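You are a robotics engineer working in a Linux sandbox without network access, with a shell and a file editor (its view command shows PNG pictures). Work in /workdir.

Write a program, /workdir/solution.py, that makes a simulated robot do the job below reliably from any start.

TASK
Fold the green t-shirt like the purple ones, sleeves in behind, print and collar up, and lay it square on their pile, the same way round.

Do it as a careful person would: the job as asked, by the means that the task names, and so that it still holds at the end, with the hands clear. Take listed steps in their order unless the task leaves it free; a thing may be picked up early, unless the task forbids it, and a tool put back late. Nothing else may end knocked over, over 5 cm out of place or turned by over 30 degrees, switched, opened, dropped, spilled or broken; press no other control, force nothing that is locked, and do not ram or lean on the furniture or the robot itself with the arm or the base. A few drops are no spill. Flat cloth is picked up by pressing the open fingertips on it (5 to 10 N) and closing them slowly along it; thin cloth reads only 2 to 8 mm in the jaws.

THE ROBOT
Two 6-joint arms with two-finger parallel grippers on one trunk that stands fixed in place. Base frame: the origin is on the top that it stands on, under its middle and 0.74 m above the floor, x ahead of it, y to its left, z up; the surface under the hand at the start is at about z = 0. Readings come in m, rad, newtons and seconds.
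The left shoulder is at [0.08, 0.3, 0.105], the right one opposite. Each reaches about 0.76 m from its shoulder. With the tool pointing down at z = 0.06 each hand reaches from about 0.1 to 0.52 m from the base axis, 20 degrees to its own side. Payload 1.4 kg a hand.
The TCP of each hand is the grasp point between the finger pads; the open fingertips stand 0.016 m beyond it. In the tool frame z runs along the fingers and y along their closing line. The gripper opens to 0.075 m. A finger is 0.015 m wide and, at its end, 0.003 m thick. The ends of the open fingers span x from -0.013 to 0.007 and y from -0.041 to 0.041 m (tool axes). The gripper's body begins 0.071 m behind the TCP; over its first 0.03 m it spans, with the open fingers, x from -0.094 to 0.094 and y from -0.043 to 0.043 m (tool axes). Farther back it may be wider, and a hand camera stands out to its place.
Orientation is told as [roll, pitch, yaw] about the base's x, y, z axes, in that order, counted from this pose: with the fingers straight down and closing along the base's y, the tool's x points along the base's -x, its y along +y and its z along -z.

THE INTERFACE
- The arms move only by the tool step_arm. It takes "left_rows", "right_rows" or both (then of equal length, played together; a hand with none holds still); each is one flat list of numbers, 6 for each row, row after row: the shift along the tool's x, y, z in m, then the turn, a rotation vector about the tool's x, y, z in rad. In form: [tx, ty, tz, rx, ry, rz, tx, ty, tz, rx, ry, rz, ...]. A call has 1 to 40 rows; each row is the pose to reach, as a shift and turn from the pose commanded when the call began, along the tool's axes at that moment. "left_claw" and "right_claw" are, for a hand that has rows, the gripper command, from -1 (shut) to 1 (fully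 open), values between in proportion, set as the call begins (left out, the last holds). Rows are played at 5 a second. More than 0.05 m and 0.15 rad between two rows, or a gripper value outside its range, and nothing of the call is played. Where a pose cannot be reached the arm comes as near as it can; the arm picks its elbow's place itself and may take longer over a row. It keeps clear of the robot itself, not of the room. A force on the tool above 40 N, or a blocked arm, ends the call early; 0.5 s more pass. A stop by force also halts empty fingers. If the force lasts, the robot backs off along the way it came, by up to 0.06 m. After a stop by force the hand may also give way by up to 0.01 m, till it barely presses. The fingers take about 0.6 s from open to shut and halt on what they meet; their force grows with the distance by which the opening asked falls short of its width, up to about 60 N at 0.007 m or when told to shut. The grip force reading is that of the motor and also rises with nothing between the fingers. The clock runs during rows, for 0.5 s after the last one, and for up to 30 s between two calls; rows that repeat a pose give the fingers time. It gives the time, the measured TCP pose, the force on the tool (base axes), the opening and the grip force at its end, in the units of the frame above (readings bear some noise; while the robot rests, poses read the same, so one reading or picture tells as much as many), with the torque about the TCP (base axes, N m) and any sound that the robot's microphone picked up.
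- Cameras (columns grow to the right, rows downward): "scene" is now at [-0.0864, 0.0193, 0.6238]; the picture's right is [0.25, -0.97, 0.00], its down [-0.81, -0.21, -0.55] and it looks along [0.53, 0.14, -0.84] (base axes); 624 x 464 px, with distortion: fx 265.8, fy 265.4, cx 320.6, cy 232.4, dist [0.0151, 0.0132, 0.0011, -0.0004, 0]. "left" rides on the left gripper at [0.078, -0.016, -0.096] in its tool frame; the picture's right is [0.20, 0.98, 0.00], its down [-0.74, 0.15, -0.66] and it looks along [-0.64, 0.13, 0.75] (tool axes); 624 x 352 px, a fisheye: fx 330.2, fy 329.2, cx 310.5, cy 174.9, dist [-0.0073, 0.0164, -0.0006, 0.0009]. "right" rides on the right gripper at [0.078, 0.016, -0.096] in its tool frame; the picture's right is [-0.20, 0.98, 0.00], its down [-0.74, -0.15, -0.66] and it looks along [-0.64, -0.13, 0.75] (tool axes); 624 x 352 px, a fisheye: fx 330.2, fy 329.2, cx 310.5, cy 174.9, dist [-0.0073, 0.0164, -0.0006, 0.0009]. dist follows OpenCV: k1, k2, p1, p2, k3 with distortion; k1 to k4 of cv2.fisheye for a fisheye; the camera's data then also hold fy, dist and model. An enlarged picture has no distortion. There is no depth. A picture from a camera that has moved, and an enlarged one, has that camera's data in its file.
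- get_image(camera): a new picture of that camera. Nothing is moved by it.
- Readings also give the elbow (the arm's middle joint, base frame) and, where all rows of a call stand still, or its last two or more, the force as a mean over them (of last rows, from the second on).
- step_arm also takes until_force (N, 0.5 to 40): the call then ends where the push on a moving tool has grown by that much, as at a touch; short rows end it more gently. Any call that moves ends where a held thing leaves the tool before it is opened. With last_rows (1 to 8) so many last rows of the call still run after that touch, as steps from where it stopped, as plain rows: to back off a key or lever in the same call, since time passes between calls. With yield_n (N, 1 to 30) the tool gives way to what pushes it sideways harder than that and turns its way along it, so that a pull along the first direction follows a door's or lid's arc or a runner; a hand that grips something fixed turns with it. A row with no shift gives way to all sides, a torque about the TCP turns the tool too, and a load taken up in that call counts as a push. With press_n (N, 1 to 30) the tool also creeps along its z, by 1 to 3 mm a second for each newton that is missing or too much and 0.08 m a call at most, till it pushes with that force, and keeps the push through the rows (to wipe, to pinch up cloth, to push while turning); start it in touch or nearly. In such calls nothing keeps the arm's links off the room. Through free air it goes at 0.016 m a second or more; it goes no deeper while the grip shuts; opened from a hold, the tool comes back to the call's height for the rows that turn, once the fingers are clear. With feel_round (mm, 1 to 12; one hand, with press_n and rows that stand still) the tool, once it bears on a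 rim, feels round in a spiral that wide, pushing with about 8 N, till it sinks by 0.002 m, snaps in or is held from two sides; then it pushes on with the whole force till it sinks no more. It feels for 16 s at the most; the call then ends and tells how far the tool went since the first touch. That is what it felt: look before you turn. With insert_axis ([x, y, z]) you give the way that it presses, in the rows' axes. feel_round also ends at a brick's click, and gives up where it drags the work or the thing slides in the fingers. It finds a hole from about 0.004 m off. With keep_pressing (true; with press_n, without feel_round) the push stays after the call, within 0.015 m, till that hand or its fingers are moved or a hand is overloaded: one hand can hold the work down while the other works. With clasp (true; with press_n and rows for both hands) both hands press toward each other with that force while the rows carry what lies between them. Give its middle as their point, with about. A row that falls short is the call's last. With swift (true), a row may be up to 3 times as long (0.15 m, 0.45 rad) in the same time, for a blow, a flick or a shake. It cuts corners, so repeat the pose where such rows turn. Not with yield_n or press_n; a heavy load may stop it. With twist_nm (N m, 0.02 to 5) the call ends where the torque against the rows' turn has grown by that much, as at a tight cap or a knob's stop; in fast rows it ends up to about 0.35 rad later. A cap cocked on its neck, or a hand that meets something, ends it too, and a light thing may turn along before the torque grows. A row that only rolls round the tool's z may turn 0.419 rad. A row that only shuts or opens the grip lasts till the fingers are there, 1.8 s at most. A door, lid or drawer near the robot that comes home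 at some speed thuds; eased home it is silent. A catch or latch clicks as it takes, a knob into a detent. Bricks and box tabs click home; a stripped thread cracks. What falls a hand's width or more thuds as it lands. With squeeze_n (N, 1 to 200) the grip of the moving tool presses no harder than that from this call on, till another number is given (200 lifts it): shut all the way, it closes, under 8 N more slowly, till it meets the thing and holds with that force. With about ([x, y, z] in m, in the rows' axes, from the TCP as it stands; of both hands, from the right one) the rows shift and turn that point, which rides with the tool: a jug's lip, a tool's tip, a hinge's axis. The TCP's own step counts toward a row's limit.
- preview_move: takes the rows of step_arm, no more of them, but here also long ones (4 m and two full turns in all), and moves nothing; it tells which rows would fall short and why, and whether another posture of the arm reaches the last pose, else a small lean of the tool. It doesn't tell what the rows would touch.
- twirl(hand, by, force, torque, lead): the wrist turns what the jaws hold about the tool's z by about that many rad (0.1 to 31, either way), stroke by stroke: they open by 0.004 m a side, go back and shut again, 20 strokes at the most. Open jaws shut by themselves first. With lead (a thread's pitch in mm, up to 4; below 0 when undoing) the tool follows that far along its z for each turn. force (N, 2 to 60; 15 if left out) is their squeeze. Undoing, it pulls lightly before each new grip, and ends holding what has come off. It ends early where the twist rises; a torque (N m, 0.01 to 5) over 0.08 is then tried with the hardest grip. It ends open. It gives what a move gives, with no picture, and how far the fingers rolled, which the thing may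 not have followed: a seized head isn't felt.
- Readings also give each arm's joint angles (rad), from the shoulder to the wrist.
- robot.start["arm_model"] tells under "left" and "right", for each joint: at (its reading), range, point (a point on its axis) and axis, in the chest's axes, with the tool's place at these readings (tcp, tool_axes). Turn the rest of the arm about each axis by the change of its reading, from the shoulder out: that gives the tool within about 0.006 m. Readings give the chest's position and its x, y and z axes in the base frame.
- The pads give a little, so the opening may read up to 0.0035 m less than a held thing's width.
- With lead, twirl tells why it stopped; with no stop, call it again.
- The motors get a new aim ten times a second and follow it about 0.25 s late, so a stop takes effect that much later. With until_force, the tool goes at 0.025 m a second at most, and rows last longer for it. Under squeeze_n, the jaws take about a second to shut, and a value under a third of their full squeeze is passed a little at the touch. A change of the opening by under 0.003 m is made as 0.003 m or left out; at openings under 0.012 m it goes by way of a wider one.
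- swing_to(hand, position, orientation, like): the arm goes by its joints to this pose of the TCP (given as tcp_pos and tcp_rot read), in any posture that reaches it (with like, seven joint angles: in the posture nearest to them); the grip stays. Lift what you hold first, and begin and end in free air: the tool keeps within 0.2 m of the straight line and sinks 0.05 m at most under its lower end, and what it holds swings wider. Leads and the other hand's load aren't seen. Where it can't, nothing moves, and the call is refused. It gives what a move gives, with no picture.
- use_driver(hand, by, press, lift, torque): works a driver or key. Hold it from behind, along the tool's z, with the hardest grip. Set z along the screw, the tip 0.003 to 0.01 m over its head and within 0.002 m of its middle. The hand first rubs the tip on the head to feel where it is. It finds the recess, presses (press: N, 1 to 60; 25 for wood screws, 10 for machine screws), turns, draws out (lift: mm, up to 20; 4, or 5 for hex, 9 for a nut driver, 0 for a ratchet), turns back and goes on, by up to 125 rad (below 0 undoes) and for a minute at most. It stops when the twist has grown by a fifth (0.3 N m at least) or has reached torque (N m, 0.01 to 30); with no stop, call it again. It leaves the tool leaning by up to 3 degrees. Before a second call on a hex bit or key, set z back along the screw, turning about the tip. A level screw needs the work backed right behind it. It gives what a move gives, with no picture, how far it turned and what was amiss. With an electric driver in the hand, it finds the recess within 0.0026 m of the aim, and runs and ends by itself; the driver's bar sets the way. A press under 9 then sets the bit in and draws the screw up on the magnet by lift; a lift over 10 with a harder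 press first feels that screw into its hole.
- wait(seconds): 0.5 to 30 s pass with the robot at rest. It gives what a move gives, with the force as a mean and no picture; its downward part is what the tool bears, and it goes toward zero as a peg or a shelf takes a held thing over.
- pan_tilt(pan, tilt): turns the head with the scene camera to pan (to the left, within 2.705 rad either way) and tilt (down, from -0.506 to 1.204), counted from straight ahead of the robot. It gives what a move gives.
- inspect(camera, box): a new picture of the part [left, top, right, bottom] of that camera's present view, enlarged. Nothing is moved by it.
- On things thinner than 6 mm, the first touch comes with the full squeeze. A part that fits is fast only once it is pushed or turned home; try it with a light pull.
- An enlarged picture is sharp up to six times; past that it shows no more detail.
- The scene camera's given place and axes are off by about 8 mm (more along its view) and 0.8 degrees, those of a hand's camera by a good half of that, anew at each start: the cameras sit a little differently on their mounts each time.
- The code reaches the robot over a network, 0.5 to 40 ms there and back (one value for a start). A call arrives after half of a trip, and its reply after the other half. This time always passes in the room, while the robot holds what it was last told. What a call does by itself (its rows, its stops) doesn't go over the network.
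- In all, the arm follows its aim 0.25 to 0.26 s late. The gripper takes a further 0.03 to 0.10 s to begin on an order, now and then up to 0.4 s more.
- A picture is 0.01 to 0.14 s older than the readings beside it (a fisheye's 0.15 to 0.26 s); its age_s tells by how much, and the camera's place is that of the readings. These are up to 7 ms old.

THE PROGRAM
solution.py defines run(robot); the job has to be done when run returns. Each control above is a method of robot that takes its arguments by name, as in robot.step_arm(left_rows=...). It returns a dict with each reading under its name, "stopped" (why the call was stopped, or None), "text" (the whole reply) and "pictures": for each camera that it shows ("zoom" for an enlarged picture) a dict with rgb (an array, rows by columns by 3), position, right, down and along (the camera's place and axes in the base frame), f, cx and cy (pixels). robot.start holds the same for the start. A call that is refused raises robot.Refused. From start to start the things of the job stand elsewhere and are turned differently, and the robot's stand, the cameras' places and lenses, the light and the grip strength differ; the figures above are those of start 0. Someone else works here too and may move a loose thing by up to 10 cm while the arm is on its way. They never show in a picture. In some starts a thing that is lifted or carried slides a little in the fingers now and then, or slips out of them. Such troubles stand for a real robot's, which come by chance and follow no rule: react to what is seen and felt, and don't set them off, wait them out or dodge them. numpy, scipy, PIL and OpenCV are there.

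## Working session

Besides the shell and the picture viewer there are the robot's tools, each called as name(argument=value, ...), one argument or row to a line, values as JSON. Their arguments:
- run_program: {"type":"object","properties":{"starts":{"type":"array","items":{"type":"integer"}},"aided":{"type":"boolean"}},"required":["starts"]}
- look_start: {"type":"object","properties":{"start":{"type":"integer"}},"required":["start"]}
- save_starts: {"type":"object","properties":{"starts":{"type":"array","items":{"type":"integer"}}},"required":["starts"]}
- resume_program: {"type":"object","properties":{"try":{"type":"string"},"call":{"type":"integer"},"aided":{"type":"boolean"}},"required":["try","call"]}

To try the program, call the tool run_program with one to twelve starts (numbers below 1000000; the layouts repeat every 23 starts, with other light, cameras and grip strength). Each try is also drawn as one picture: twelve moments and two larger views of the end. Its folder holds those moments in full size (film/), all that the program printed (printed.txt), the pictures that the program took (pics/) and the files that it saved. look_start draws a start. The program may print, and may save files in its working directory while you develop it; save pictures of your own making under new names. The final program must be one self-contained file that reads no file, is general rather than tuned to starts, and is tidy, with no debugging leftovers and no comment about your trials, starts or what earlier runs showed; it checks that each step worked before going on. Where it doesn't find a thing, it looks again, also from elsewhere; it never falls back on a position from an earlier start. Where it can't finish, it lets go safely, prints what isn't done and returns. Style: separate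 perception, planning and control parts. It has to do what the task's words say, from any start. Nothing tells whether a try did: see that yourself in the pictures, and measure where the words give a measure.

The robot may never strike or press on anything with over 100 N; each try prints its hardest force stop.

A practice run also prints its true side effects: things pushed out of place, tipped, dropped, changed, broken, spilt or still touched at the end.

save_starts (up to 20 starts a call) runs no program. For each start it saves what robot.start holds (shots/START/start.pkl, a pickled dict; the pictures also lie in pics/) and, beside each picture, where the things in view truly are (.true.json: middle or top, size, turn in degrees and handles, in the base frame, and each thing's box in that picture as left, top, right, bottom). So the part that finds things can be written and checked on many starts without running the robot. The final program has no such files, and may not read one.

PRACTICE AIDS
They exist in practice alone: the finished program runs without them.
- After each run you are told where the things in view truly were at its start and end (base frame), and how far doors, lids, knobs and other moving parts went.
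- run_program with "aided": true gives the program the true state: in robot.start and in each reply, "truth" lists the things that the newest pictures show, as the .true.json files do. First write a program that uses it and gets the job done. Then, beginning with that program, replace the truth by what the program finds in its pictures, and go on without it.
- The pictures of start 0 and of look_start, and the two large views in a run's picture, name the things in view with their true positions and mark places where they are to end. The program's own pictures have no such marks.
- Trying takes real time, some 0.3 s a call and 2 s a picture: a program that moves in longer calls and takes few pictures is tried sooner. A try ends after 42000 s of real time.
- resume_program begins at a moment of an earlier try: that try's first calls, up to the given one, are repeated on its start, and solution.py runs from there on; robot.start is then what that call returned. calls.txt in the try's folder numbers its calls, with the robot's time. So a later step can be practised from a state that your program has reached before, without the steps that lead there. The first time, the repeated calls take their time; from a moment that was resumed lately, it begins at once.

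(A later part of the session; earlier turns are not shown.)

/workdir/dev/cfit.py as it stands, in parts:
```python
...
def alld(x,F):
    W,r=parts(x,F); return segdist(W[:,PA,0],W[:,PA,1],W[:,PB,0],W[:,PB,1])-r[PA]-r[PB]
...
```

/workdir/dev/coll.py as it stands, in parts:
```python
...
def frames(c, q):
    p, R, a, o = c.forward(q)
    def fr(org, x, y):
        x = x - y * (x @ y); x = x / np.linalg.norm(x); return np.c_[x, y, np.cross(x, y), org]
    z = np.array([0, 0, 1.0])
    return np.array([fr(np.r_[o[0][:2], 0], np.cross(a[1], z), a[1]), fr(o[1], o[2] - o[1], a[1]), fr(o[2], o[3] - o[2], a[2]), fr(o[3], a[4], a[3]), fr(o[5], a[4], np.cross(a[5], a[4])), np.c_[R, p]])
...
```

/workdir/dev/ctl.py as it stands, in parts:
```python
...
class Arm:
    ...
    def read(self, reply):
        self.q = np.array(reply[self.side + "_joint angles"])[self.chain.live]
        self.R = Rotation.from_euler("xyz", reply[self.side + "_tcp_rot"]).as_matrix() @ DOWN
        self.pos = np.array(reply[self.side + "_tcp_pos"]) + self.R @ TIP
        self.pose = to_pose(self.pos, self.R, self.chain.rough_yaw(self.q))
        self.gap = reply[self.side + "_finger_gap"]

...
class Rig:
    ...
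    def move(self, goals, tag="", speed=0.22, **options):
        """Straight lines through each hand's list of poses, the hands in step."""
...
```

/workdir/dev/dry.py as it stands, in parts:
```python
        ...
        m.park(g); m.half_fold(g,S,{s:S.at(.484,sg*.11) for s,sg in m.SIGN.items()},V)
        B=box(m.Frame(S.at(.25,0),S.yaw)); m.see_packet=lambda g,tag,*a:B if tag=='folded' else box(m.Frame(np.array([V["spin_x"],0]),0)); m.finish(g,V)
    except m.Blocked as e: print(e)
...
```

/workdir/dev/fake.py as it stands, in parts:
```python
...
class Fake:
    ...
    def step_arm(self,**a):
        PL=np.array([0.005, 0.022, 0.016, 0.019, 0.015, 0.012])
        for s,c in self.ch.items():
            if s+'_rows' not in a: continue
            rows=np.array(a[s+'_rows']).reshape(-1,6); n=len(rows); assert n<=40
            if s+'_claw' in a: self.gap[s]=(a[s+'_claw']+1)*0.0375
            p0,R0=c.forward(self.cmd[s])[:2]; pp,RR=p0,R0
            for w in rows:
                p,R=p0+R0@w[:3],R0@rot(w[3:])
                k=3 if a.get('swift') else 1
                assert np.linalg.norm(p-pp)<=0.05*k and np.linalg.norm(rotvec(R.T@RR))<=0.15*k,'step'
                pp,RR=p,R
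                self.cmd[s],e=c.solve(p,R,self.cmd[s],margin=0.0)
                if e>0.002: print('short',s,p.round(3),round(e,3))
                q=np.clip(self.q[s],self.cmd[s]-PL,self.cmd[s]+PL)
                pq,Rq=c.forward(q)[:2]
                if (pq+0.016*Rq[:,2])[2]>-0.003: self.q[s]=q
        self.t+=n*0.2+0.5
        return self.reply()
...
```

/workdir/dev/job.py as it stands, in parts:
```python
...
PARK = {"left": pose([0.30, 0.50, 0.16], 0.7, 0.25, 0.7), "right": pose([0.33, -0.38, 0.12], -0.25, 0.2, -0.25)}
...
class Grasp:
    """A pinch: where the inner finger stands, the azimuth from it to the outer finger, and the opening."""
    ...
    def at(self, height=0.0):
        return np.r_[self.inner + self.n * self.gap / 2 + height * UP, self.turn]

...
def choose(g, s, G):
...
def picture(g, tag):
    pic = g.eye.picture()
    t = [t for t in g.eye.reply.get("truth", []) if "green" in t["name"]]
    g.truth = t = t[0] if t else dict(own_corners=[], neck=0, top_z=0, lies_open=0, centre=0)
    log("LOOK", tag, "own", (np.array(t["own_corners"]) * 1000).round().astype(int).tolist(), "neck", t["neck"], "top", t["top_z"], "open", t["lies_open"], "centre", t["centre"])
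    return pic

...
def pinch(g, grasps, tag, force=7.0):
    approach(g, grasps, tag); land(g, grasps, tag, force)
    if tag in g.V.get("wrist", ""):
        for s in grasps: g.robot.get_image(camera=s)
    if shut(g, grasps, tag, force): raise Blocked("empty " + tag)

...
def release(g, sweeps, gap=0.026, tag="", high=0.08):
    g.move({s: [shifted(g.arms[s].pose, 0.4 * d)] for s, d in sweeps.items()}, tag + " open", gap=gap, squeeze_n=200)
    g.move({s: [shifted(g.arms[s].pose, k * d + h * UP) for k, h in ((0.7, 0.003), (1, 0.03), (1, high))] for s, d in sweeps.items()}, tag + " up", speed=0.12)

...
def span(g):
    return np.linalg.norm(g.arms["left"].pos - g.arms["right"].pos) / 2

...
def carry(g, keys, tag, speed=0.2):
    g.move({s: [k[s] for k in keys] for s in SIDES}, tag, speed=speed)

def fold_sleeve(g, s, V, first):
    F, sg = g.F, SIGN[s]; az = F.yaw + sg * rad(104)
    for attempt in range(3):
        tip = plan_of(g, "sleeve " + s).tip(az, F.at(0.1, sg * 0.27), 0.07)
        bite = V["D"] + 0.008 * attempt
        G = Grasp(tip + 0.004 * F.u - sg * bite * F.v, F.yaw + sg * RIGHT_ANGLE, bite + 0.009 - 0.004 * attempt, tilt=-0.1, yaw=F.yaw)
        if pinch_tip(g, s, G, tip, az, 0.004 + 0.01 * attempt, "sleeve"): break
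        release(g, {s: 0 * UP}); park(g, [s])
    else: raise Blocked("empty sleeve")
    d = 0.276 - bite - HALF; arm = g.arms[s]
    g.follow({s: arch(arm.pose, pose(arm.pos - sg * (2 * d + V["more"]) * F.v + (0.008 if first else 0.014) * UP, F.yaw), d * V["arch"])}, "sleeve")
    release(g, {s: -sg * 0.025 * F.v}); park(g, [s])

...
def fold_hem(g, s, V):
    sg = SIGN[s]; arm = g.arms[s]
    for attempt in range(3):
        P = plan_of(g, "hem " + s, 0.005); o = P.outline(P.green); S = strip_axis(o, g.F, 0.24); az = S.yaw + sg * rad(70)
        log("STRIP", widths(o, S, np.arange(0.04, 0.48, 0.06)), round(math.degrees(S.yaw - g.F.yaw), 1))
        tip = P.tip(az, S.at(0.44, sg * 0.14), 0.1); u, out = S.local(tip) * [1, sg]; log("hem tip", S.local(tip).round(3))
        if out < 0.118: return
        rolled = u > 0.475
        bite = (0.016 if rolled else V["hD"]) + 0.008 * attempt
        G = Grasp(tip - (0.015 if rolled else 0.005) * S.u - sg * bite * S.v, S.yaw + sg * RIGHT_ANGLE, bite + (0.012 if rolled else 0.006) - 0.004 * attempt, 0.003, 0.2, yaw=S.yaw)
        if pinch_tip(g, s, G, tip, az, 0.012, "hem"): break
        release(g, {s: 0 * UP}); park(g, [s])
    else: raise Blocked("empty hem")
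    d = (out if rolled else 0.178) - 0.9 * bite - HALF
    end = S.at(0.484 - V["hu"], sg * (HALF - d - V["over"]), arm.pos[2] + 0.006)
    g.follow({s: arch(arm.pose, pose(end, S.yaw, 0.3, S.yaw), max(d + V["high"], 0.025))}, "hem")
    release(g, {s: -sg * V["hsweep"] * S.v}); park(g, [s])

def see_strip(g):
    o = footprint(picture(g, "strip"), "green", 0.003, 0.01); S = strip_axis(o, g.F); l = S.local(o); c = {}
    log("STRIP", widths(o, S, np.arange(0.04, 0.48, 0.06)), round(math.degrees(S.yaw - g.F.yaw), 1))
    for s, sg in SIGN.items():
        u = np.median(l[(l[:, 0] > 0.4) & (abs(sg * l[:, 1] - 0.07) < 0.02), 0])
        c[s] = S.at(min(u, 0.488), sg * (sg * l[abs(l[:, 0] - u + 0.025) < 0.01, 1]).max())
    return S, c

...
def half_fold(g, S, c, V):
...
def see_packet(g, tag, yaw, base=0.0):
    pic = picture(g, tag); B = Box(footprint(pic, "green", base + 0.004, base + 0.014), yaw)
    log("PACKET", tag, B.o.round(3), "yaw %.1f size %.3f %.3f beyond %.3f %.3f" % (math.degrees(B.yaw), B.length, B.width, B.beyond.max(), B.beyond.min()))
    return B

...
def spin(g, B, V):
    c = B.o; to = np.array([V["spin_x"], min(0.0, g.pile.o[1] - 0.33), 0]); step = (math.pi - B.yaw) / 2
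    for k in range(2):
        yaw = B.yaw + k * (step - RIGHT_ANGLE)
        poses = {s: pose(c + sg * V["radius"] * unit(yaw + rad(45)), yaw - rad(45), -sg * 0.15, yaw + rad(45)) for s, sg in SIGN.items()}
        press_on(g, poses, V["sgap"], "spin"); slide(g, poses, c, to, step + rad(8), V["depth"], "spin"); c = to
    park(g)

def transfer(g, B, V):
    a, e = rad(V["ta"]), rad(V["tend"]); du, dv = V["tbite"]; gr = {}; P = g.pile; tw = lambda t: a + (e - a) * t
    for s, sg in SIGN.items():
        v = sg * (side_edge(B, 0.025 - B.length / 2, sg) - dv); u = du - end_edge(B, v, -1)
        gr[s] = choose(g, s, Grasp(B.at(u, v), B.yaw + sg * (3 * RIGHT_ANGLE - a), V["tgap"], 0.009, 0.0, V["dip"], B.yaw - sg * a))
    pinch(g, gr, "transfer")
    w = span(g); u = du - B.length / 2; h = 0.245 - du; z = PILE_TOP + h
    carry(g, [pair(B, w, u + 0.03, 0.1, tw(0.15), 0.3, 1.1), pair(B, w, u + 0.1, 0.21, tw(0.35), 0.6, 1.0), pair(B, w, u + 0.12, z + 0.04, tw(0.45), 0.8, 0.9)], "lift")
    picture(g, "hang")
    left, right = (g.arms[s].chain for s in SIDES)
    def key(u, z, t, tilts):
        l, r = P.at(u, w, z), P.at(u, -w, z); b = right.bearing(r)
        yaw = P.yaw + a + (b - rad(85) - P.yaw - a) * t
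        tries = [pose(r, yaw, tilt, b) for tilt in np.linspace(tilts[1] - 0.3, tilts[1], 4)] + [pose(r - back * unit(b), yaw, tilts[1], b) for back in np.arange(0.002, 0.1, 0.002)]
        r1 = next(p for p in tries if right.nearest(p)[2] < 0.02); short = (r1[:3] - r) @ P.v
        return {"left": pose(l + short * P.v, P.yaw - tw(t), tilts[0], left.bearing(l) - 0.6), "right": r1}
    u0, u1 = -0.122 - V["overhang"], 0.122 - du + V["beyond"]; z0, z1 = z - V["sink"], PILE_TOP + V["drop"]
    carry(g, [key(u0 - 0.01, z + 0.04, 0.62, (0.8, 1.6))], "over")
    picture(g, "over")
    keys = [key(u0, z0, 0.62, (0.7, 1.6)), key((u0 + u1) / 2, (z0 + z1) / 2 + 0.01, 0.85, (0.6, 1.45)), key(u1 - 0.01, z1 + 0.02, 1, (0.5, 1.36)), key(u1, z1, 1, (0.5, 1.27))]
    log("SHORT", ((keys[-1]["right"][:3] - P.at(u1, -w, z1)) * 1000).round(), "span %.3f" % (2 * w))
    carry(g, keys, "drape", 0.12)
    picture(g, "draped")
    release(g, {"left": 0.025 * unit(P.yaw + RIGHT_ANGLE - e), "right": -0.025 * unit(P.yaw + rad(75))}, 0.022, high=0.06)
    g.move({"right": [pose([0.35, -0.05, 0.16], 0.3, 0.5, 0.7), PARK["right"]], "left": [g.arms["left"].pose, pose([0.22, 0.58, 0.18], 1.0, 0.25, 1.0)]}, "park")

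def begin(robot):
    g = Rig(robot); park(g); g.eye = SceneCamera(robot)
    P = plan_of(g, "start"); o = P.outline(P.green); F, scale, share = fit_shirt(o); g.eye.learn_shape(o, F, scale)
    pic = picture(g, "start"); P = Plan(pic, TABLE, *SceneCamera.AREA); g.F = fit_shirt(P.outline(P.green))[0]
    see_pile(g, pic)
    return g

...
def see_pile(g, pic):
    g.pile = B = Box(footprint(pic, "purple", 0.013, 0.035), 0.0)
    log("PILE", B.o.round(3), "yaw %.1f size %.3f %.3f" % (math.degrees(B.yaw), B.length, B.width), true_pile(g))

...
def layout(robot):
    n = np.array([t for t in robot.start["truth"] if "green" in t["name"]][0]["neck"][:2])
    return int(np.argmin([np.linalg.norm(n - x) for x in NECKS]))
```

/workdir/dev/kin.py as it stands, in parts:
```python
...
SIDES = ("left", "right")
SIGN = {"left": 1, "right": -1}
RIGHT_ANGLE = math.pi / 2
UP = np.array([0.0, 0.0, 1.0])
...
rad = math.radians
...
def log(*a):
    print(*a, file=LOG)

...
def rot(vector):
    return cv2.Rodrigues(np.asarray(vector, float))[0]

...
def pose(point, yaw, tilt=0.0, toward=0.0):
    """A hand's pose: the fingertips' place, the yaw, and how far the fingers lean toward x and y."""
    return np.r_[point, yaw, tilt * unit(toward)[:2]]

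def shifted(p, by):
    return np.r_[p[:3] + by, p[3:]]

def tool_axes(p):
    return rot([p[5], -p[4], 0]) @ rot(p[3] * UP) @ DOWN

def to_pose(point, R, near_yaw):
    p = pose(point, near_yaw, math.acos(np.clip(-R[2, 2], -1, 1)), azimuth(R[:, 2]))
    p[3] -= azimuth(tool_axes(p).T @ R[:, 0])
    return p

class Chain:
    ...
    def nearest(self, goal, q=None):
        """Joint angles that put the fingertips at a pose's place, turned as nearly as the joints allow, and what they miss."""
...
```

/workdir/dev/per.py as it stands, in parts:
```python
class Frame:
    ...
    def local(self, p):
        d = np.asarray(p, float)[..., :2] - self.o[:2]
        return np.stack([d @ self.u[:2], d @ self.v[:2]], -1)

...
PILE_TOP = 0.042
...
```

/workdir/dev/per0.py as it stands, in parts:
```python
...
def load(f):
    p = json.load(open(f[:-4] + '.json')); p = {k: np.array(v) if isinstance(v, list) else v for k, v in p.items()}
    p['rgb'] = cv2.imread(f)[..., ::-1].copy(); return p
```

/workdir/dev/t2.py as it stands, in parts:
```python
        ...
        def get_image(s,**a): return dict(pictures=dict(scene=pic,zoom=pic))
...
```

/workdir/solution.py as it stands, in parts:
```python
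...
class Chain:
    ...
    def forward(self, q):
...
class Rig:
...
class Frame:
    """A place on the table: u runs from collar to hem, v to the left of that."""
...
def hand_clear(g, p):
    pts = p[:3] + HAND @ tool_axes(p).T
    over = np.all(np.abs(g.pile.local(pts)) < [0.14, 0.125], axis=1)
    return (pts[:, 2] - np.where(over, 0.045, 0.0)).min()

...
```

View /workdir/pics/m.png

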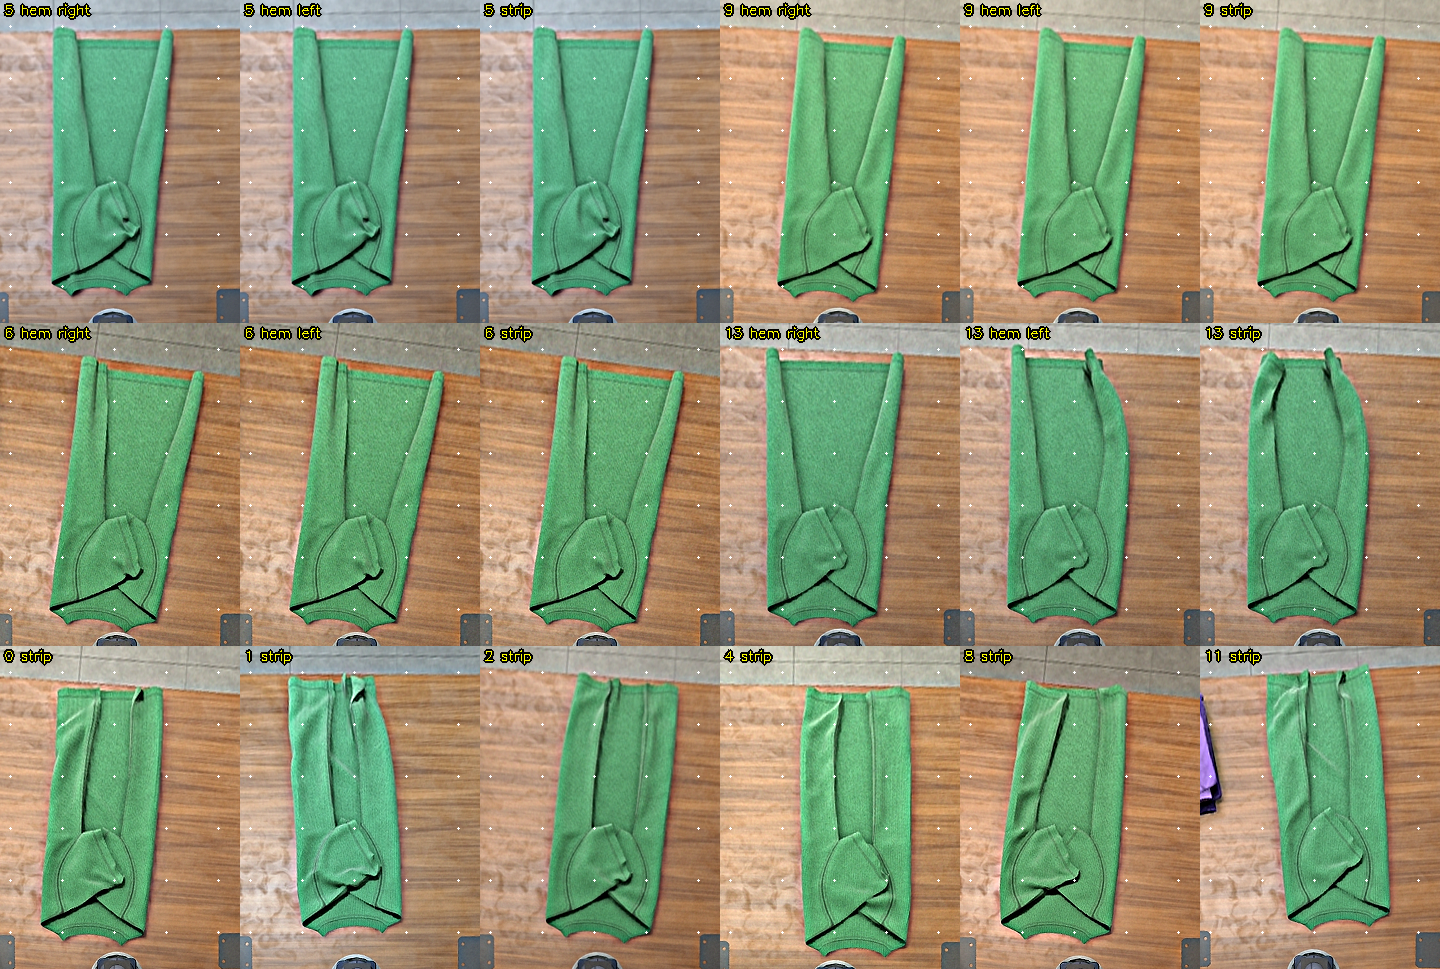

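```bash
cd /workdir/dev && cp job.py old/job_016.py && python3 - <<'E'
s=open('job.py').read()
a=s.index("def transfer(g, B, V):"); b=s.index("def begin(robot):")
s=s[:a]+'''def pitched(F, s, point, pitch, splay, twist=RIGHT_ANGLE):
    """A hand that leans in toward the other by splay, its fingers pitched along the frame's u."""
    yaw = F.yaw - SIGN[s] * twist
    return to_pose(point, rot(-pitch * F.v) @ tool_axes(pose(point, yaw, splay, yaw)), yaw)

def within_reach(chain, p, back):
    return next(c for c in (shifted(p, d * back) for d in np.arange(0, 0.3, 0.003)) if chain.nearest(c)[1] < 0.0015)

def transfer(g, B, V):
    gr = {}; P = g.pile; du = V["tdu"]
    l = B.local(B.outline); peaks = [l[abs(sg * l[:, 1] - 0.057) < 0.025, 0].max() for sg in (1, -1)]; log("peaks", np.round(peaks, 3))
    for (s, sg), peak in zip(SIGN.items(), peaks):
        gr[s] = choose(g, s, Grasp(B.at(peak - du + 0.003, sg * V["tv"]), B.yaw, du + 0.003, 0.009, 0.42, V["dip"], B.yaw - sg * RIGHT_ANGLE))
    pinch(g, gr, "transfer", V["force"])
    w = V["tv"] + V["taut"]; log("span %.3f" % span(g)); length = np.mean(peaks) + B.length / 2; h = length - du; z = PILE_TOP + h
    u = B.local((g.arms["left"].pos + g.arms["right"].pos) / 2)[0]
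    def key(F, u, z, pitch, splay, twist=RIGHT_ANGLE):
        k = {"right": within_reach(g.arms["right"].chain, pitched(F, "right", F.at(u, -w, z), pitch, splay), -F.u)}
        short = min(u - F.local(k["right"])[0], V["skew"]); ul = F.local(k["right"])[0] + short
        k["left"] = pitched(F, "left", F.at(ul, math.sqrt(4 * w * w - short ** 2) - w, z), pitch, 0.5, twist)
        return k
    carry(g, [key(B, u - 0.02, 0.06, 0.0, 0.5)], "lift")
    for s in SIDES: g.robot.get_image(camera=s)
    picture(g, "lifted")
    carry(g, [key(B, u - 0.05, 0.15, 0.3, 0.55), key(B, u - 0.07, z + 0.04, 0.8, 0.6)], "lift")
    picture(g, "hang")
    u0, u1 = length / 2 + V["overhang"], du - length / 2; z1 = PILE_TOP + V["drop"]; p = V["pitch"]; tw = rad(V["tend"])
    keys = [key(P, -0.03, z + 0.04, 1.0, 0.8, tw), key(P, u0, z + 0.025, 1.2, 0.85, tw), key(P, u0, z - 0.02, 1.2, 0.85, tw)]
    log("SHORT %.3f" % (u0 - P.local(keys[-1]["right"])[0]))
    carry(g, keys, "over", 0.15)
    carry(g, [key(P, (u0 + u1) / 2, (z + z1) / 2 + 0.005, 1.1, 0.8, tw), key(P, u1 + 0.01, z1 + 0.025, p, 0.75, tw), key(P, u1, z1, p, 0.75, tw)], "drape", 0.12)
    picture(g, "draped")
    release(g, {s: -V["tsweep"] * P.u for s in SIDES}, 0.024, high=0.06)
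    g.move({"right": [pose([0.35, -0.05, 0.16], 0.3, 0.5, 0.7), PARK["right"]], "left": [g.arms["left"].pose, pose([0.22, 0.58, 0.18], 1.0, 0.25, 1.0)]}, "park")

'''+s[b:]
s=s.replace('''        if out < 0.118: return
        rolled = u > 0.475
        bite = (0.016 if rolled else V["hD"]) + 0.008 * attempt
        G = Grasp(tip - (0.015 if rolled else 0.005) * S.u - sg * bite * S.v, S.yaw + sg * RIGHT_ANGLE, bite + (0.012 if rolled else 0.006) - 0.004 * attempt, 0.003, 0.2, yaw=S.yaw)''','''        if out < 0.118 or u > 0.475: return
        bite = V["hD"] + 0.008 * attempt
        G = Grasp(tip - 0.005 * S.u - sg * bite * S.v, S.yaw + sg * RIGHT_ANGLE, bite + 0.006 - 0.004 * attempt, 0.003, 0.2, yaw=S.yaw)''').replace("(out if rolled else 0.178)","0.178")
s=s.replace('''(0.008 if first else 0.014) * UP, F.yaw)''','''(0.008 if first else 0.014) * UP - V["slant"] * F.u, F.yaw)''')
s=s.replace('''        u = np.median(l[(l[:, 0] > 0.4) & (abs(sg * l[:, 1] - 0.07) < 0.02), 0])''','''        u = np.percentile(l[(l[:, 0] > 0.44) & (abs(sg * l[:, 1] - 0.06) < 0.025), 0], 25)''')
open('job.py','w').write(s)
E
cat > e11.py <<'E'
def variant(k):
    V = dict(D=0.026, more=0.0, arch=1.0, slant=0.0, hD=0.03, hu=0.02, over=0.018, high=0.005, hsweep=0.03, short=0.016, bsweep=0.025, wrist="transfer",
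             radius=0.1, sgap=0.02, depth=0.006, spin_x=0.33, ba=15, bend=155, bite=(0.012, 0.028), bgap=0.04, bdir=110,
             overhang=0.015, drop=0.022, tdu=0.055, tv=0.078, taut=0.002, skew=0.05, pitch=0.95, tend=80, tsweep=0.05)
    V.update(dip=(0.1, 0.2, 0.3)[k % 3], force=(8, 4)[k // 3 % 2])
    if k in (0, 1, 2, 4, 6, 8, 13): V.update(arch=0.75, slant=0.012)
    return V
def finish(g, V):
    B = see_packet(g, "folded", g.F.yaw)
    spin(g, B, V); B = see_packet(g, "turned", 0)
    transfer(g, B, V)
    B = see_packet(g, "placed", g.pile.yaw, PILE_TOP); log("RESULT", g.pile.local(B.o).round(3), round(math.degrees(B.yaw - g.pile.yaw), 1))
    return B
def main(robot):
    k = layout(robot); g = begin(robot); g.V = V = variant(k); log(k, V)
    for s in ("right", "left"): fold_sleeve(g, s, V, s == "right")
    see_pile(g, picture(g, "pile"))
    for s in ("right", "left"): fold_hem(g, s, V)
    half_fold(g, *see_strip(g), V); B = finish(g, V)
E
cat kin.py ctl.py per.py job.py e11.py > ../solution.py; python3 dry.py 0 2 4 7 11 12 15 2>&1 | cut -c1-600; grep SHORT /tmp/log.txt
```

```text
0 86 {'spin up': [-11, 162, 109, -11], 'spin above': [-7, 160, 110, -14], 'park': [62, 117, 155, 9], ' up': [60, 22, 37, 53]} ['l [-0. 0. -0.] [ 0. 0. -0.] r [-1. -1. 1.] [ 9. -0. 18.]', 'l [-0. 0. -1.] [12. 8. 10.] r [-0. 0. 1.] [0. 0. 0.]'] [' yaw -90 d 0.00 tilt 0.40', ' yaw 90 d 0.00 tilt 0.40']
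2 86 {'half push': [114, 271, 19, 86], 'half shut': [89, 264, 19, 70], 'spin up': [-11, 163, 109, -12], 'spin above': [13, 161, 110, -10], 'park': [11, 18, 102, 55], 'transfer push': [51, 272, 19, 29], 'transfer shut': [69, 253, 22, 43], ' open': [59, 20, 38, 50], ' up': [-1, -6, 36, 35]} ['l [-1. 0. 0.] [-0. 0. -0.] r [ 0. -0. 0.] [0. 0. 1.]', 'l [ 0. -0. -0.] [17. 10. 16.] r [ 1. -0. -1.] [ 0. 0. -0.]'] [' yaw -90 d 0.00 tilt 0.40', ' yaw 90 d 0.00 tilt 0.40']
4 84 {'spin up': [-9, 163, 108, -10], 'park': [-24, 2, 100, 45], 'drape': [36, 17, 32, 49], ' open': [17, 2, 37, 40], ' up': [-36, -26, 36, 27]} ['l [-0. 0. 0.] [-0. 0. -0.] r [-1. 1. 1.] [ 0. -0. 0.]', 'l [ 1. -0. -0.] [23. 15. 22.] r [-1. 1. 1.] [0. 0. 0.]'] [' yaw -90 d 0.00 tilt 0.40', ' yaw 90 d 0.00 tilt 0.40']
7 86 {'spin up': [-10, 162, 109, -11], 'spin above': [-1, 163, 110, -12], 'park': [-52, -17, 89, 43], 'drape': [13, 18, 26, 38], ' open': [-3, 2, 28, 31], ' up': [-66, -33, 27, 28]} ['l [-1. 0. -0.] [0. 0. 0.] r [-1. -1. 3.] [ 6. 0. 13.]', 'l [ 0. -0. -0.] [29. 17. 29.] r [-0. -0. -0.] [-0. -0. -0.]'] [' yaw -90 d 0.00 tilt 0.40', ' yaw 90 d 0.00 tilt 0.40']
11 84 {'spin up': [-9, 151, 110, -12], 'park': [70, 116, 137, 15], 'transfer corr': [45, 261, 36, 21], 'transfer down': [45, 269, -1, 20], 'transfer push': [45, 269, -8, 20], 'transfer shut': [58, 254, -6, 31], 'drape': [104, -7, 33, 87], ' open': [104, -1, 44, 87], ' up': [102, 4, 46, 85]} ['l [-1. 0. 0.] [-0. 0. -0.] r [-0. -0. 1.] [0. 1. 1.]', 'l [-0. 0. 0.] [-0. 0. -0.] r [ 0. -0. 0.] [0. 0. 0.]'] [' yaw -90 d 0.00 tilt 0.32', ' yaw 90 d 0.00 tilt 0.40']
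12 86 {'spin up': [-9, 163, 109, -11], 'spin above': [5, 163, 110, -10], 'park': [70, 117, 156, 17], 'drape': [102, 14, 36, 85], ' up': [85, 16, 46, 73]} ['l [-0. -0. -0.] [-0. -0. -0.] r [-2. -1. 0.] [ 0. 7. 11.]', 'l [-1. 0. -0.] [-0. -0. -0.] r [-1. 0. 5.] [0. 0. 0.]'] [' yaw -90 d 0.00 tilt 0.40', ' yaw 90 d 0.00 tilt 0.40']
15 84 {'spin up': [-10, 162, 109, -11], 'park': [49, 19, 92, 86], 'drape': [66, 64, 20, 65], ' up': [22, 17, 31, 55]} ['l [-0. 0. -0.] [-0. -0. -0.] r [-2. -1. 3.] [13. -3. 23.]', 'l [-0. 0. -0.] [21. 19. 15.] r [-1. -0. 1.] [ 4. -0. 8.]'] [' yaw -90 d 0.00 tilt 0.40', ' yaw 90 d 0.00 tilt 0.40']
SHORT 0.072
```

```bash
cd /workdir/dev && cat > expl.py <<'E'
import sys,os,importlib.util,math
os.chdir('/workdir/dev')
import numpy as np, cfit, coll
from fake import Fake
from scipy.spatial.distance import cdist
BAR=np.array([(x,y,z) for x in np.linspace(-.097,.097,13) for y in np.linspace(-.043,.043,5) for z in(-.071,-.088,-.105)])
X=np.load('cfit.npy'); os.chdir('/tmp')
spec=importlib.util.spec_from_file_location('sol','/workdir/solution.py'); m=importlib.util.module_from_spec(spec); spec.loader.exec_module(m)
def setup(k):
    f=Fake(k); g=m.Rig(f); t=max([t for t in f.truth if 'purple' in t['name']],key=lambda t:t['centre'][2]); g.pile=m.Frame(np.array(t['centre']),math.radians(t['yaw']-90)); return f,g
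def ev(f,g,poses):
    r=[g.arms[s].chain.nearest(poses[s]) for s in m.SIDES]; qs=[x[0] for x in r]
    D=cfit.alld(X,np.array([[coll.frames(f.ch[s],q) for s,q in zip(m.SIDES,qs)]]))
    a,b=[(lambda p,R:p+BAR@R.T)(*f.ch[s].forward(q)[:2]) for s,q in zip(m.SIDES,qs)]
    low=min(m.hand_clear(g,m.to_pose(*g.arms[s].chain.forward(q)[:2],0)) for s,q in zip(m.SIDES,qs))
    return '%d,%d/%d %d %d %d'%(np.degrees(r[0][2]),np.degrees(r[1][2]),*(np.array([D[:,cfit.isarm].min(),D[:,~cfit.isarm].min(),low,cdist(a,b).min()-0.015])*1000))
if __name__=='__main__':
  S={k:setup(k) for k in (7,4,11,18,15,12)}
  for pitch in (0.3,0.6,0.9):
    for splay in (0.1,0.35):
      for tw in (45,60,75):
        print(pitch,splay,tw,*['%-20s'%ev(f,g,{'left':m.pitched(g.pile,'left',g.pile.at(-.067,.078,.064),pitch,splay,math.radians(tw)),'right':m.pitched(g.pile,'right',g.pile.at(-.067,-.078,.064),.8,.85)}) for f,g in S.values()])
E
python3 expl.py
```

```text
0.3 0.1 45 0,0/39 25 40 72      0,0/64 26 40 72      0,0/84 103 40 72     0,0/71 48 40 72      0,4/83 71 30 83      0,0/84 104 40 72    
0.3 0.1 60 0,0/40 25 40 57      0,0/64 26 40 57      0,0/68 103 40 57     0,0/69 48 40 57      0,4/76 71 30 68      0,0/68 104 40 57    
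0.3 0.1 75 4,0/41 25 40 49      0,0/63 26 40 54      0,0/63 103 40 54     0,0/62 48 40 53      4,4/68 71 30 61      0,0/63 104 40 54    
0.3 0.35 45 0,0/38 25 40 81      0,0/65 26 40 81      0,0/91 103 40 81     0,0/72 48 40 81      0,4/85 71 30 91      0,0/91 104 40 81    
0.3 0.35 60 1,0/37 25 40 74      0,0/65 26 40 75      0,0/85 103 40 75     0,0/70 48 40 75      0,4/82 71 30 86      0,0/85 104 40 75    
0.3 0.35 75 13,0/37 25 40 66     7,0/65 26 40 70      0,0/86 103 40 78     9,0/70 48 40 69      11,4/81 71 30 78     0,0/86 104 40 78    
0.6 0.1 45 0,0/46 25 40 57      0,0/65 26 40 57      0,0/71 95 40 57      0,0/71 48 40 57      0,4/78 71 30 68      0,0/71 92 40 57     
0.6 0.1 60 0,0/46 25 40 52      0,0/61 26 40 52      0,0/61 97 40 52      0,0/61 48 40 52      0,4/69 71 30 63      0,0/61 94 40 52     
0.6 0.1 75 8,0/46 25 40 41      1,0/61 26 40 51      0,0/64 96 40 54      3,0/59 48 40 49      5,4/64 71 30 56      0,0/64 94 40 54     
0.6 0.35 45 0,0/42 25 40 75      0,0/67 26 40 75      0,0/84 50 40 75      0,0/76 48 40 75      0,4/89 71 30 85      0,0/84 56 40 75     
0.6 0.35 60 7,0/43 25 40 65      1,0/67 26 40 71      0,0/82 67 40 73      2,0/76 48 40 70      2,4/86 71 30 80      0,0/82 74 40 73     
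0.6 0.35 75 18,0/46 25 40 54     11,0/66 26 40 62     0,0/88 87 40 77      13,0/68 48 40 61     14,4/75 71 30 70     0,0/88 93 40 77     
0.9 0.1 45 0,0/47 25 40 56      0,0/65 26 40 56      0,0/65 9 40 56       0,0/65 48 40 56      0,4/73 71 30 66      0,0/65 11 40 56     
0.9 0.1 60 0,0/47 25 40 52      0,0/64 26 40 52      0,0/64 8 40 52       0,0/64 48 40 52      0,4/71 71 30 62      0,0/64 10 40 52     
0.9 0.1 75 9,0/47 25 40 38      3,0/66 26 40 49      0,0/74 7 40 55       4,0/68 48 40 47      4,4/73 71 30 56      0,0/74 9 40 55      
0.9 0.35 45 2,0/42 25 19 70      0,0/68 26 18 73      0,0/85 -38 18 73     0,0/77 48 18 73      0,4/90 71 18 83      0,0/85 -29 18 73    
0.9 0.35 60 10,0/45 25 36 59     4,0/68 26 36 67      0,0/89 -21 34 73     4,0/77 48 35 67      3,4/89 71 30 78      0,0/89 -12 34 73    
0.9 0.35 75 20,0/48 25 40 46     13,0/67 26 40 57     0,0/99 -2 40 78      13,0/75 48 40 58     13,4/83 71 30 68     0,0/99 8 40 78      
```

```bash
cd /workdir/dev && python3 - <<'E'
s=open('job.py').read()
a=s.index("    def key(F, u, z, pitch, splay"); b=s.index("def begin(robot):")
s=s[:a]+'''    def key(F, u, z, left, right):
        k = {"right": within_reach(g.arms["right"].chain, pitched(F, "right", F.at(u, -w, z), *right), -F.u)}
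        short = min(u - F.local(k["right"])[0], V["skew"]); ul = F.local(k["right"])[0] + short
        k["left"] = pitched(F, "left", F.at(ul, math.sqrt(4 * w * w - short ** 2) - w, z), *left)
        return k
    carry(g, [key(B, u - 0.02, 0.06, (0.0, 0.5), (0.0, 0.5))], "lift")
    for s in SIDES: g.robot.get_image(camera=s)
    picture(g, "lifted")
    carry(g, [key(B, u - 0.05, 0.15, (0.3, 0.55), (0.3, 0.55)), key(B, u - 0.07, z + 0.04, (0.9, 0.5), (0.9, 0.7))], "lift")
    picture(g, "hang")
    u0, u1 = length / 2 + V["overhang"], du - length / 2; z1 = PILE_TOP + V["drop"]; tw = rad(V["tend"])
    high = (1.2, 0.3, tw), (1.2, 0.85); low = (0.65, 0.15, tw), (0.85, 0.85)
    keys = [key(P, -0.03, z + 0.04, *high), key(P, u0, z + 0.025, *high), key(P, u0, z - 0.02, *high)]
    log("SHORT %.3f" % (u0 - P.local(keys[-1]["right"])[0]))
    carry(g, keys, "over", 0.15)
    carry(g, [key(P, (u0 + u1) / 2, (z + z1) / 2 + 0.005, (1.0, 0.2, tw), (1.1, 0.85)), key(P, u1 + 0.01, z1 + 0.025, *low), key(P, u1, z1, *low)], "drape", 0.12)
    picture(g, "draped")
    sweep = lambda t, h: {"left": pitched(P, "left", P.at(u1 - 0.05 * t, w, z1 + h), 0.65 - 0.3 * t, 0.15, tw), "right": pitched(P, "right", P.at(u1 - 0.04 * t, -w - 0.03 * t, z1 + h), 0.85 - 0.3 * t, 0.85)}
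    g.move({s: [p] for s, p in sweep(0.2, 0).items()}, "open", gap=0.024, squeeze_n=200)
    carry(g, [sweep(1, 0), sweep(1.2, 0.03), sweep(1, 0.08)], "away", 0.12)
    g.move({"right": [pose([0.35, -0.05, 0.16], 1.0, 0.5, 0.7), PARK["right"]], "left": [g.arms["left"].pose, pose([0.22, 0.58, 0.18], 1.0, 0.25, 1.0)]}, "park2")

'''+s[b:]
open('job.py','w').write(s)
E
sed -i 's/tend=80/tend=70/' e11.py; sed -i 's/\[2\]>-0.003/[2]>-0.012/' fake.py; sed -i 's/np.array(\[V\["spin_x"\],0\])/np.array([V["spin_x"],min(0,g.pile.o[1]-.33)])/' dry.py
cat kin.py ctl.py per.py job.py e11.py > ../solution.py; python3 dry.py 0 2 4 7 11 12 15 2>&1 | sed "s/'[a-z]* \(push\|shut\)': [^]]*\]//g" | cut -c1-330
```

```text
0 81 {} ['l [-0. 0. 0.] [ 0. 0. -0.] r [-1. -1. 1.] [ 9. -0. 18.]', 'l [-0. 0. 1.] [-0. 0. 0.] r [-0. 0. 1.] [0. 0. 0.]'] [' yaw -90 d 0.00 tilt 0.40', ' yaw 90 d 0.00 tilt 0.40']
2 81 {, , , } ['l [-1. 0. 0.] [ 0. 0. -0.] r [ 0. -0. 0.] [0. 0. 1.]', 'l [-0. 0. -0.] [ 0. 0. -0.] r [ 1. -0. -1.] [ 0. 0. -0.]'] [' yaw -90 d 0.00 tilt 0.40', ' yaw 90 d 0.00 tilt 0.40']
4 81 {'open': [55, 20, 44, 69], 'away': [48, 20, 46, 82]} ['l [-0. -0. 0.] [-0. 0. -0.] r [-1. 0. 1.] [0. 0. 0.]', 'l [ 0. 0. -0.] [1. 0. 1.] r [-1. 0. 1.] [0. 0. 0.]'] [' yaw -90 d 0.00 tilt 0.40', ' yaw 90 d 0.00 tilt 0.40']
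7 81 {'over': [24, 20, 136, 72], 'open': [41, 17, 44, 56], 'away': [32, 13, 46, 68]} ['l [-1. 0. -0.] [0. 0. 0.] r [-1. -1. 3.] [ 6. 0. 13.]', 'l [-0. -0. -0.] [ 7. -0. 6.] r [-0. -0. -0.] [-0. -0. -0.]'] [' yaw -90 d 0.00 tilt 0.40', ' yaw 90 d 0.00 tilt 0.40']
11 80 {'transfer down': [50, 263, 9, 28], , } ['l [-1. 0. 0.] [-0. 0. -0.] r [-0. -0. 1.] [0. 1. 1.]', 'l [-0. 0. 0.] [-0. 0. 0.] r [ 0. -0. 0.] [0. 0. 0.]'] [' yaw -90 d 0.00 tilt 0.40', ' yaw 90 d 0.00 tilt 0.40']
12 80 {} ['l [-0. -0. -0.] [-0. -0. -0.] r [-2. -1. -0.] [ 0. 7. 11.]', 'l [-1. 1. -0.] [ 0. -0. 0.] r [-1. 0. 1.] [0. 0. 0.]'] [' yaw -90 d 0.00 tilt 0.40', ' yaw 90 d 0.00 tilt 0.40']
15 81 {} ['l [-0. 0. -0.] [ 0. -0. -0.] r [-2. -1. 3.] [13. -3. 23.]', 'l [-0. 0. 0.] [4. 1. 3.] r [-1. 0. 1.] [1. 0. 4.]'] [' yaw -90 d 0.00 tilt 0.40', ' yaw 90 d 0.00 tilt 0.40']
```

run_program(
  starts=[0,1,2,3,4,5,6,7,8,9,11,13],
  aided=true,
)

```text
start 0: the program ran to its end; ended at 169 s after 144 calls; force stops 0; side effects: none; picture: runs/018_start0/film.png
truly, at the start (base frame, m): green t-shirt middle [0.311, 0.027, 0.002], its own corners (two of the hem, then the upper outer ends) [[0.586, 0.185, 0.002], [0.554, -0.178, 0.003], [0.16, -0.235, 0.003], [0.209, 0.311, 0.003]], the middle of its top edge [0.088, 0.047, 0.002], 100% lying open; folded purple t-shirt middle [0.46, 0.408, 0.031], turned 89.0 degrees; folded purple t-shirt middle [0.454, 0.401, 0.01], turned 87.0 degrees
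truly, at the end (base frame, m): green t-shirt middle [0.46, 0.404, 0.059], its own corners (two of the hem, then the upper outer ends) [[0.375, 0.301, 0.056], [0.349, 0.519, 0.041], [0.48, 0.382, 0.073], [0.463, 0.44, 0.06]], the middle of its top edge [0.373, 0.398, 0.056], 27% lying open; folded purple t-shirt middle [0.457, 0.405, 0.031], turned 89.0 degrees; folded purple t-shirt middle [0.452, 0.4, 0.01], turned 86.0 degrees

start 1: the program ran to its end; ended at 174 s after 172 calls; force stops 0; side effects: none; picture: runs/018_start1/film.png
truly, at the start (base frame, m): green t-shirt middle [0.33, 0.027, 0.002], its own corners (two of the hem, then the upper outer ends) [[0.588, 0.212, 0.002], [0.591, -0.153, 0.003], [0.205, -0.248, 0.003], [0.201, 0.301, 0.003]], the middle of its top edge [0.106, 0.025, 0.002], 100% lying open; folded purple t-shirt middle [0.408, 0.405, 0.031], turned 99.0 degrees; folded purple t-shirt middle [0.403, 0.398, 0.01], turned 96.0 degrees
truly, at the end (base frame, m): green t-shirt middle [0.408, 0.41, 0.057], its own corners (two of the hem, then the upper outer ends) [[0.315, 0.34, 0.051], [0.275, 0.518, 0.01], [0.424, 0.369, 0.065], [0.41, 0.457, 0.047]], the middle of its top edge [0.32, 0.389, 0.048], 28% lying open; folded purple t-shirt middle [0.404, 0.401, 0.031], turned 98.0 degrees; folded purple t-shirt middle [0.4, 0.395, 0.01], turned 95.0 degrees

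start 2: the program ran to its end; ended at 152 s after 126 calls; force stops 0; side effects: night tee is still touched; picture: runs/018_start2/film.png
truly, at the start (base frame, m): green t-shirt middle [0.317, -0.022, 0.002], its own corners (two of the hem, then the upper outer ends) [[0.589, 0.14, 0.002], [0.562, -0.223, 0.003], [0.169, -0.286, 0.003], [0.211, 0.261, 0.003]], the middle of its top edge [0.093, -0.005, 0.002], 100% lying open; folded purple t-shirt middle [0.393, 0.363, 0.031], turned 89.0 degrees; folded purple t-shirt middle [0.387, 0.357, 0.01], turned 86.0 degrees
truly, at the end (base frame, m): green t-shirt middle [0.338, -0.006, 0.01], its own corners (two of the hem, then the upper outer ends) [[0.443, -0.057, 0.009], [0.397, 0.13, 0.008], [0.377, -0.037, 0.013], [0.362, 0.05, 0.014]], the middle of its top edge [0.446, 0.013, 0.012], 28% lying open; folded purple t-shirt middle [0.387, 0.357, 0.01], turned 86.0 degrees; folded purple t-shirt middle [0.393, 0.363, 0.031], turned 89.0 degrees
ERR Blocked('empty transfer')

start 3: the program ran to its end; ended at 149 s after 160 calls; force stops 0; side effects: none; picture: runs/018_start3/film.png
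truly, at the start (base frame, m): green t-shirt middle [0.299, 0.016, 0.002], its own corners (two of the hem, then the upper outer ends) [[0.581, 0.161, 0.002], [0.531, -0.2, 0.003], [0.136, -0.238, 0.003], [0.211, 0.306, 0.003]], the middle of its top edge [0.077, 0.047, 0.002], 100% lying open; folded purple t-shirt middle [0.432, 0.361, 0.031], turned 83.0 degrees; folded purple t-shirt middle [0.425, 0.356, 0.01], turned 80.0 degrees
truly, at the end (base frame, m): green t-shirt middle [0.45, 0.357, 0.053], its own corners (two of the hem, then the upper outer ends) [[0.321, 0.232, 0.015], [0.362, 0.463, 0.046], [0.439, 0.337, 0.057], [0.459, 0.38, 0.052]], the middle of its top edge [0.342, 0.369, 0.047], 32% lying open; folded purple t-shirt middle [0.43, 0.36, 0.031], turned 82.0 degrees; folded purple t-shirt middle [0.424, 0.354, 0.01], turned 80.0 degrees

start 4: the program ran to its end; ended at 146 s after 148 calls; force stops 0; side effects: none; picture: runs/018_start4/film.png
truly, at the start (base frame, m): green t-shirt middle [0.305, -0.035, 0.002], its own corners (two of the hem, then the upper outer ends) [[0.567, 0.145, 0.002], [0.563, -0.219, 0.003], [0.176, -0.308, 0.003], [0.181, 0.241, 0.003]], the middle of its top edge [0.081, -0.033, 0.002], 100% lying open; folded purple t-shirt middle [0.379, 0.356, 0.031], turned 83.0 degrees; folded purple t-shirt middle [0.372, 0.35, 0.01], turned 80.0 degrees
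truly, at the end (base frame, m): green t-shirt middle [0.378, 0.333, 0.055], its own corners (two of the hem, then the upper outer ends) [[0.256, 0.298, 0.055], [0.297, 0.46, 0.058], [0.398, 0.292, 0.06], [0.382, 0.383, 0.046]], the middle of its top edge [0.289, 0.358, 0.049], 27% lying open; folded purple t-shirt middle [0.379, 0.356, 0.031], turned 83.0 degrees; folded purple t-shirt middle [0.372, 0.35, 0.01], turned 80.0 degrees

start 5: the program ran to its end; ended at 169 s after 142 calls; force stops 0; side effects: none; picture: runs/018_start5/film.png
truly, at the start (base frame, m): green t-shirt middle [0.325, 0.017, 0.002], its own corners (two of the hem, then the upper outer ends) [[0.585, 0.199, 0.002], [0.584, -0.166, 0.003], [0.197, -0.257, 0.003], [0.198, 0.292, 0.003]], the middle of its top edge [0.101, 0.018, 0.002], 100% lying open; folded purple t-shirt middle [0.461, 0.394, 0.031], turned 88.0 degrees; folded purple t-shirt middle [0.455, 0.388, 0.01], turned 86.0 degrees
truly, at the end (base frame, m): green t-shirt middle [0.398, 0.312, 0.039], its own corners (two of the hem, then the upper outer ends) [[0.355, 0.283, 0.071], [0.391, 0.43, 0.057], [0.345, 0.282, 0.011], [0.41, 0.254, 0.019]], the middle of its top edge [0.385, 0.181, 0.002], 30% lying open; folded purple t-shirt middle [0.462, 0.396, 0.031], turned 88.0 degrees; folded purple t-shirt middle [0.455, 0.388, 0.01], turned 86.0 degrees

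start 6: the program ran to its end; ended at 151 s after 108 calls; force stops 0; side effects: none; picture: runs/018_start6/film.png
truly, at the start (base frame, m): green t-shirt middle [0.306, 0.006, 0.002], its own corners (two of the hem, then the upper outer ends) [[0.588, 0.153, 0.002], [0.539, -0.209, 0.003], [0.143, -0.249, 0.003], [0.216, 0.296, 0.003]], the middle of its top edge [0.084, 0.036, 0.002], 100% lying open; folded purple t-shirt middle [0.489, 0.35, 0.031], turned 86.0 degrees; folded purple t-shirt middle [0.483, 0.344, 0.01], turned 84.0 degrees
truly, at the end (base frame, m): green t-shirt middle [0.502, 0.357, 0.055], its own corners (two of the hem, then the upper outer ends) [[0.419, 0.253, 0.058], [0.374, 0.463, 0.013], [0.503, 0.33, 0.055], [0.479, 0.405, 0.046]], the middle of its top edge [0.4, 0.333, 0.049], 29% lying open; folded purple t-shirt middle [0.485, 0.346, 0.031], turned 86.0 degrees; folded purple t-shirt middle [0.48, 0.341, 0.01], turned 83.0 degrees

start 7: the program ran to its end; ended at 165 s after 145 calls; force stops 0; side effects: none; picture: runs/018_start7/film.png
truly, at the start (base frame, m): green t-shirt middle [0.304, 0.017, 0.002], its own corners (two of the hem, then the upper outer ends) [[0.573, 0.187, 0.002], [0.555, -0.177, 0.003], [0.164, -0.251, 0.003], [0.191, 0.298, 0.003]], the middle of its top edge [0.081, 0.028, 0.002], 100% lying open; folded purple t-shirt middle [0.362, 0.417, 0.031], turned 87.0 degrees; folded purple t-shirt middle [0.356, 0.411, 0.01], turned 84.0 degrees
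truly, at the end (base frame, m): green t-shirt middle [0.384, 0.43, 0.061], its own corners (two of the hem, then the upper outer ends) [[0.277, 0.31, 0.056], [0.273, 0.541, 0.058], [0.441, 0.439, 0.107], [0.401, 0.434, 0.09]], the middle of its top edge [0.42, 0.526, 0.067], 28% lying open; folded purple t-shirt middle [0.358, 0.413, 0.031], turned 86.0 degrees; folded purple t-shirt middle [0.353, 0.409, 0.01], turned 84.0 degrees

start 8: the program ran to its end; ended at 111 s after 82 calls; force stops 0; side effects: night tee is still touched; picture: runs/018_start8/film.png
truly, at the start (base frame, m): green t-shirt middle [0.315, 0.022, 0.002], its own corners (two of the hem, then the upper outer ends) [[0.59, 0.179, 0.002], [0.556, -0.184, 0.003], [0.162, -0.239, 0.003], [0.214, 0.307, 0.003]], the middle of its top edge [0.092, 0.043, 0.002], 100% lying open; folded purple t-shirt middle [0.396, 0.414, 0.031], turned 90.0 degrees; folded purple t-shirt middle [0.391, 0.408, 0.01], turned 87.0 degrees
truly, at the end (base frame, m): green t-shirt middle [0.33, 0.008, 0.009], its own corners (two of the hem, then the upper outer ends) [[0.429, -0.145, 0.002], [0.442, 0.111, 0.003], [0.353, -0.026, 0.008], [0.367, 0.043, 0.012]], the middle of its top edge [0.447, -0.005, 0.002], 35% lying open; folded purple t-shirt middle [0.39, 0.407, 0.01], turned 88.0 degrees; folded purple t-shirt middle [0.396, 0.413, 0.031], turned 90.0 degrees
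ERR Blocked('empty transfer')

start 9: the program ran to its end; ended at 174 s after 145 calls; force stops 0; side effects: none; picture: runs/018_start9/film.png
truly, at the start (base frame, m): green t-shirt middle [0.317, 0.012, 0.002], its own corners (two of the hem, then the upper outer ends) [[0.586, 0.18, 0.002], [0.567, -0.184, 0.003], [0.176, -0.255, 0.003], [0.205, 0.293, 0.003]], the middle of its top edge [0.094, 0.024, 0.002], 100% lying open; folded purple t-shirt middle [0.444, 0.38, 0.031], turned 89.0 degrees; folded purple t-shirt middle [0.439, 0.374, 0.01], turned 87.0 degrees
truly, at the end (base frame, m): green t-shirt middle [0.447, 0.397, 0.051], its own corners (two of the hem, then the upper outer ends) [[0.359, 0.305, 0.062], [0.31, 0.512, 0.02], [0.442, 0.345, 0.051], [0.468, 0.453, 0.048]], the middle of its top edge [0.355, 0.373, 0.049], 31% lying open; folded purple t-shirt middle [0.444, 0.379, 0.031], turned 89.0 degrees; folded purple t-shirt middle [0.438, 0.373, 0.01], turned 87.0 degrees

start 11: the program ran to its end; ended at 169 s after 120 calls; force stops 0; side effects: none; picture: runs/018_start11/film.png
truly, at the start (base frame, m): green t-shirt middle [0.325, -0.034, 0.002], its own corners (two of the hem, then the upper outer ends) [[0.572, 0.165, 0.002], [0.597, -0.199, 0.003], [0.217, -0.317, 0.003], [0.18, 0.231, 0.003]], the middle of its top edge [0.102, -0.05, 0.002], 100% lying open; folded purple t-shirt middle [0.433, 0.299, 0.031], turned 100.0 degrees; folded purple t-shirt middle [0.428, 0.291, 0.01], turned 97.0 degrees
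truly, at the end (base frame, m): green t-shirt middle [0.474, 0.271, 0.062], its own corners (two of the hem, then the upper outer ends) [[0.346, 0.202, 0.067], [0.336, 0.383, 0.058], [0.49, 0.24, 0.072], [0.48, 0.332, 0.059]], the middle of its top edge [0.459, 0.21, 0.1], 32% lying open; folded purple t-shirt middle [0.432, 0.298, 0.031], turned 100.0 degrees; folded purple t-shirt middle [0.428, 0.291, 0.01], turned 97.0 degrees

start 13: the program ran to its end; ended at 132 s after 222 calls; force stops 0; side effects: none; picture: runs/018_start13/film.png
truly, at the start (base frame, m): green t-shirt middle [0.308, 0.03, 0.002], its own corners (two of the hem, then the upper outer ends) [[0.578, 0.198, 0.002], [0.557, -0.167, 0.003], [0.166, -0.237, 0.003], [0.197, 0.311, 0.003]], the middle of its top edge [0.084, 0.043, 0.002], 100% lying open; folded purple t-shirt middle [0.431, 0.39, 0.031], turned 88.0 degrees; folded purple t-shirt middle [0.425, 0.384, 0.01], turned 86.0 degrees
truly, at the end (base frame, m): green t-shirt middle [0.452, 0.394, 0.053], its own corners (two of the hem, then the upper outer ends) [[0.36, 0.288, 0.053], [0.327, 0.508, 0.045], [0.454, 0.367, 0.056], [0.451, 0.435, 0.047]], the middle of its top edge [0.351, 0.395, 0.054], 29% lying open; folded purple t-shirt middle [0.427, 0.386, 0.031], turned 88.0 degrees; folded purple t-shirt middle [0.422, 0.381, 0.01], turned 85.0 degrees
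```

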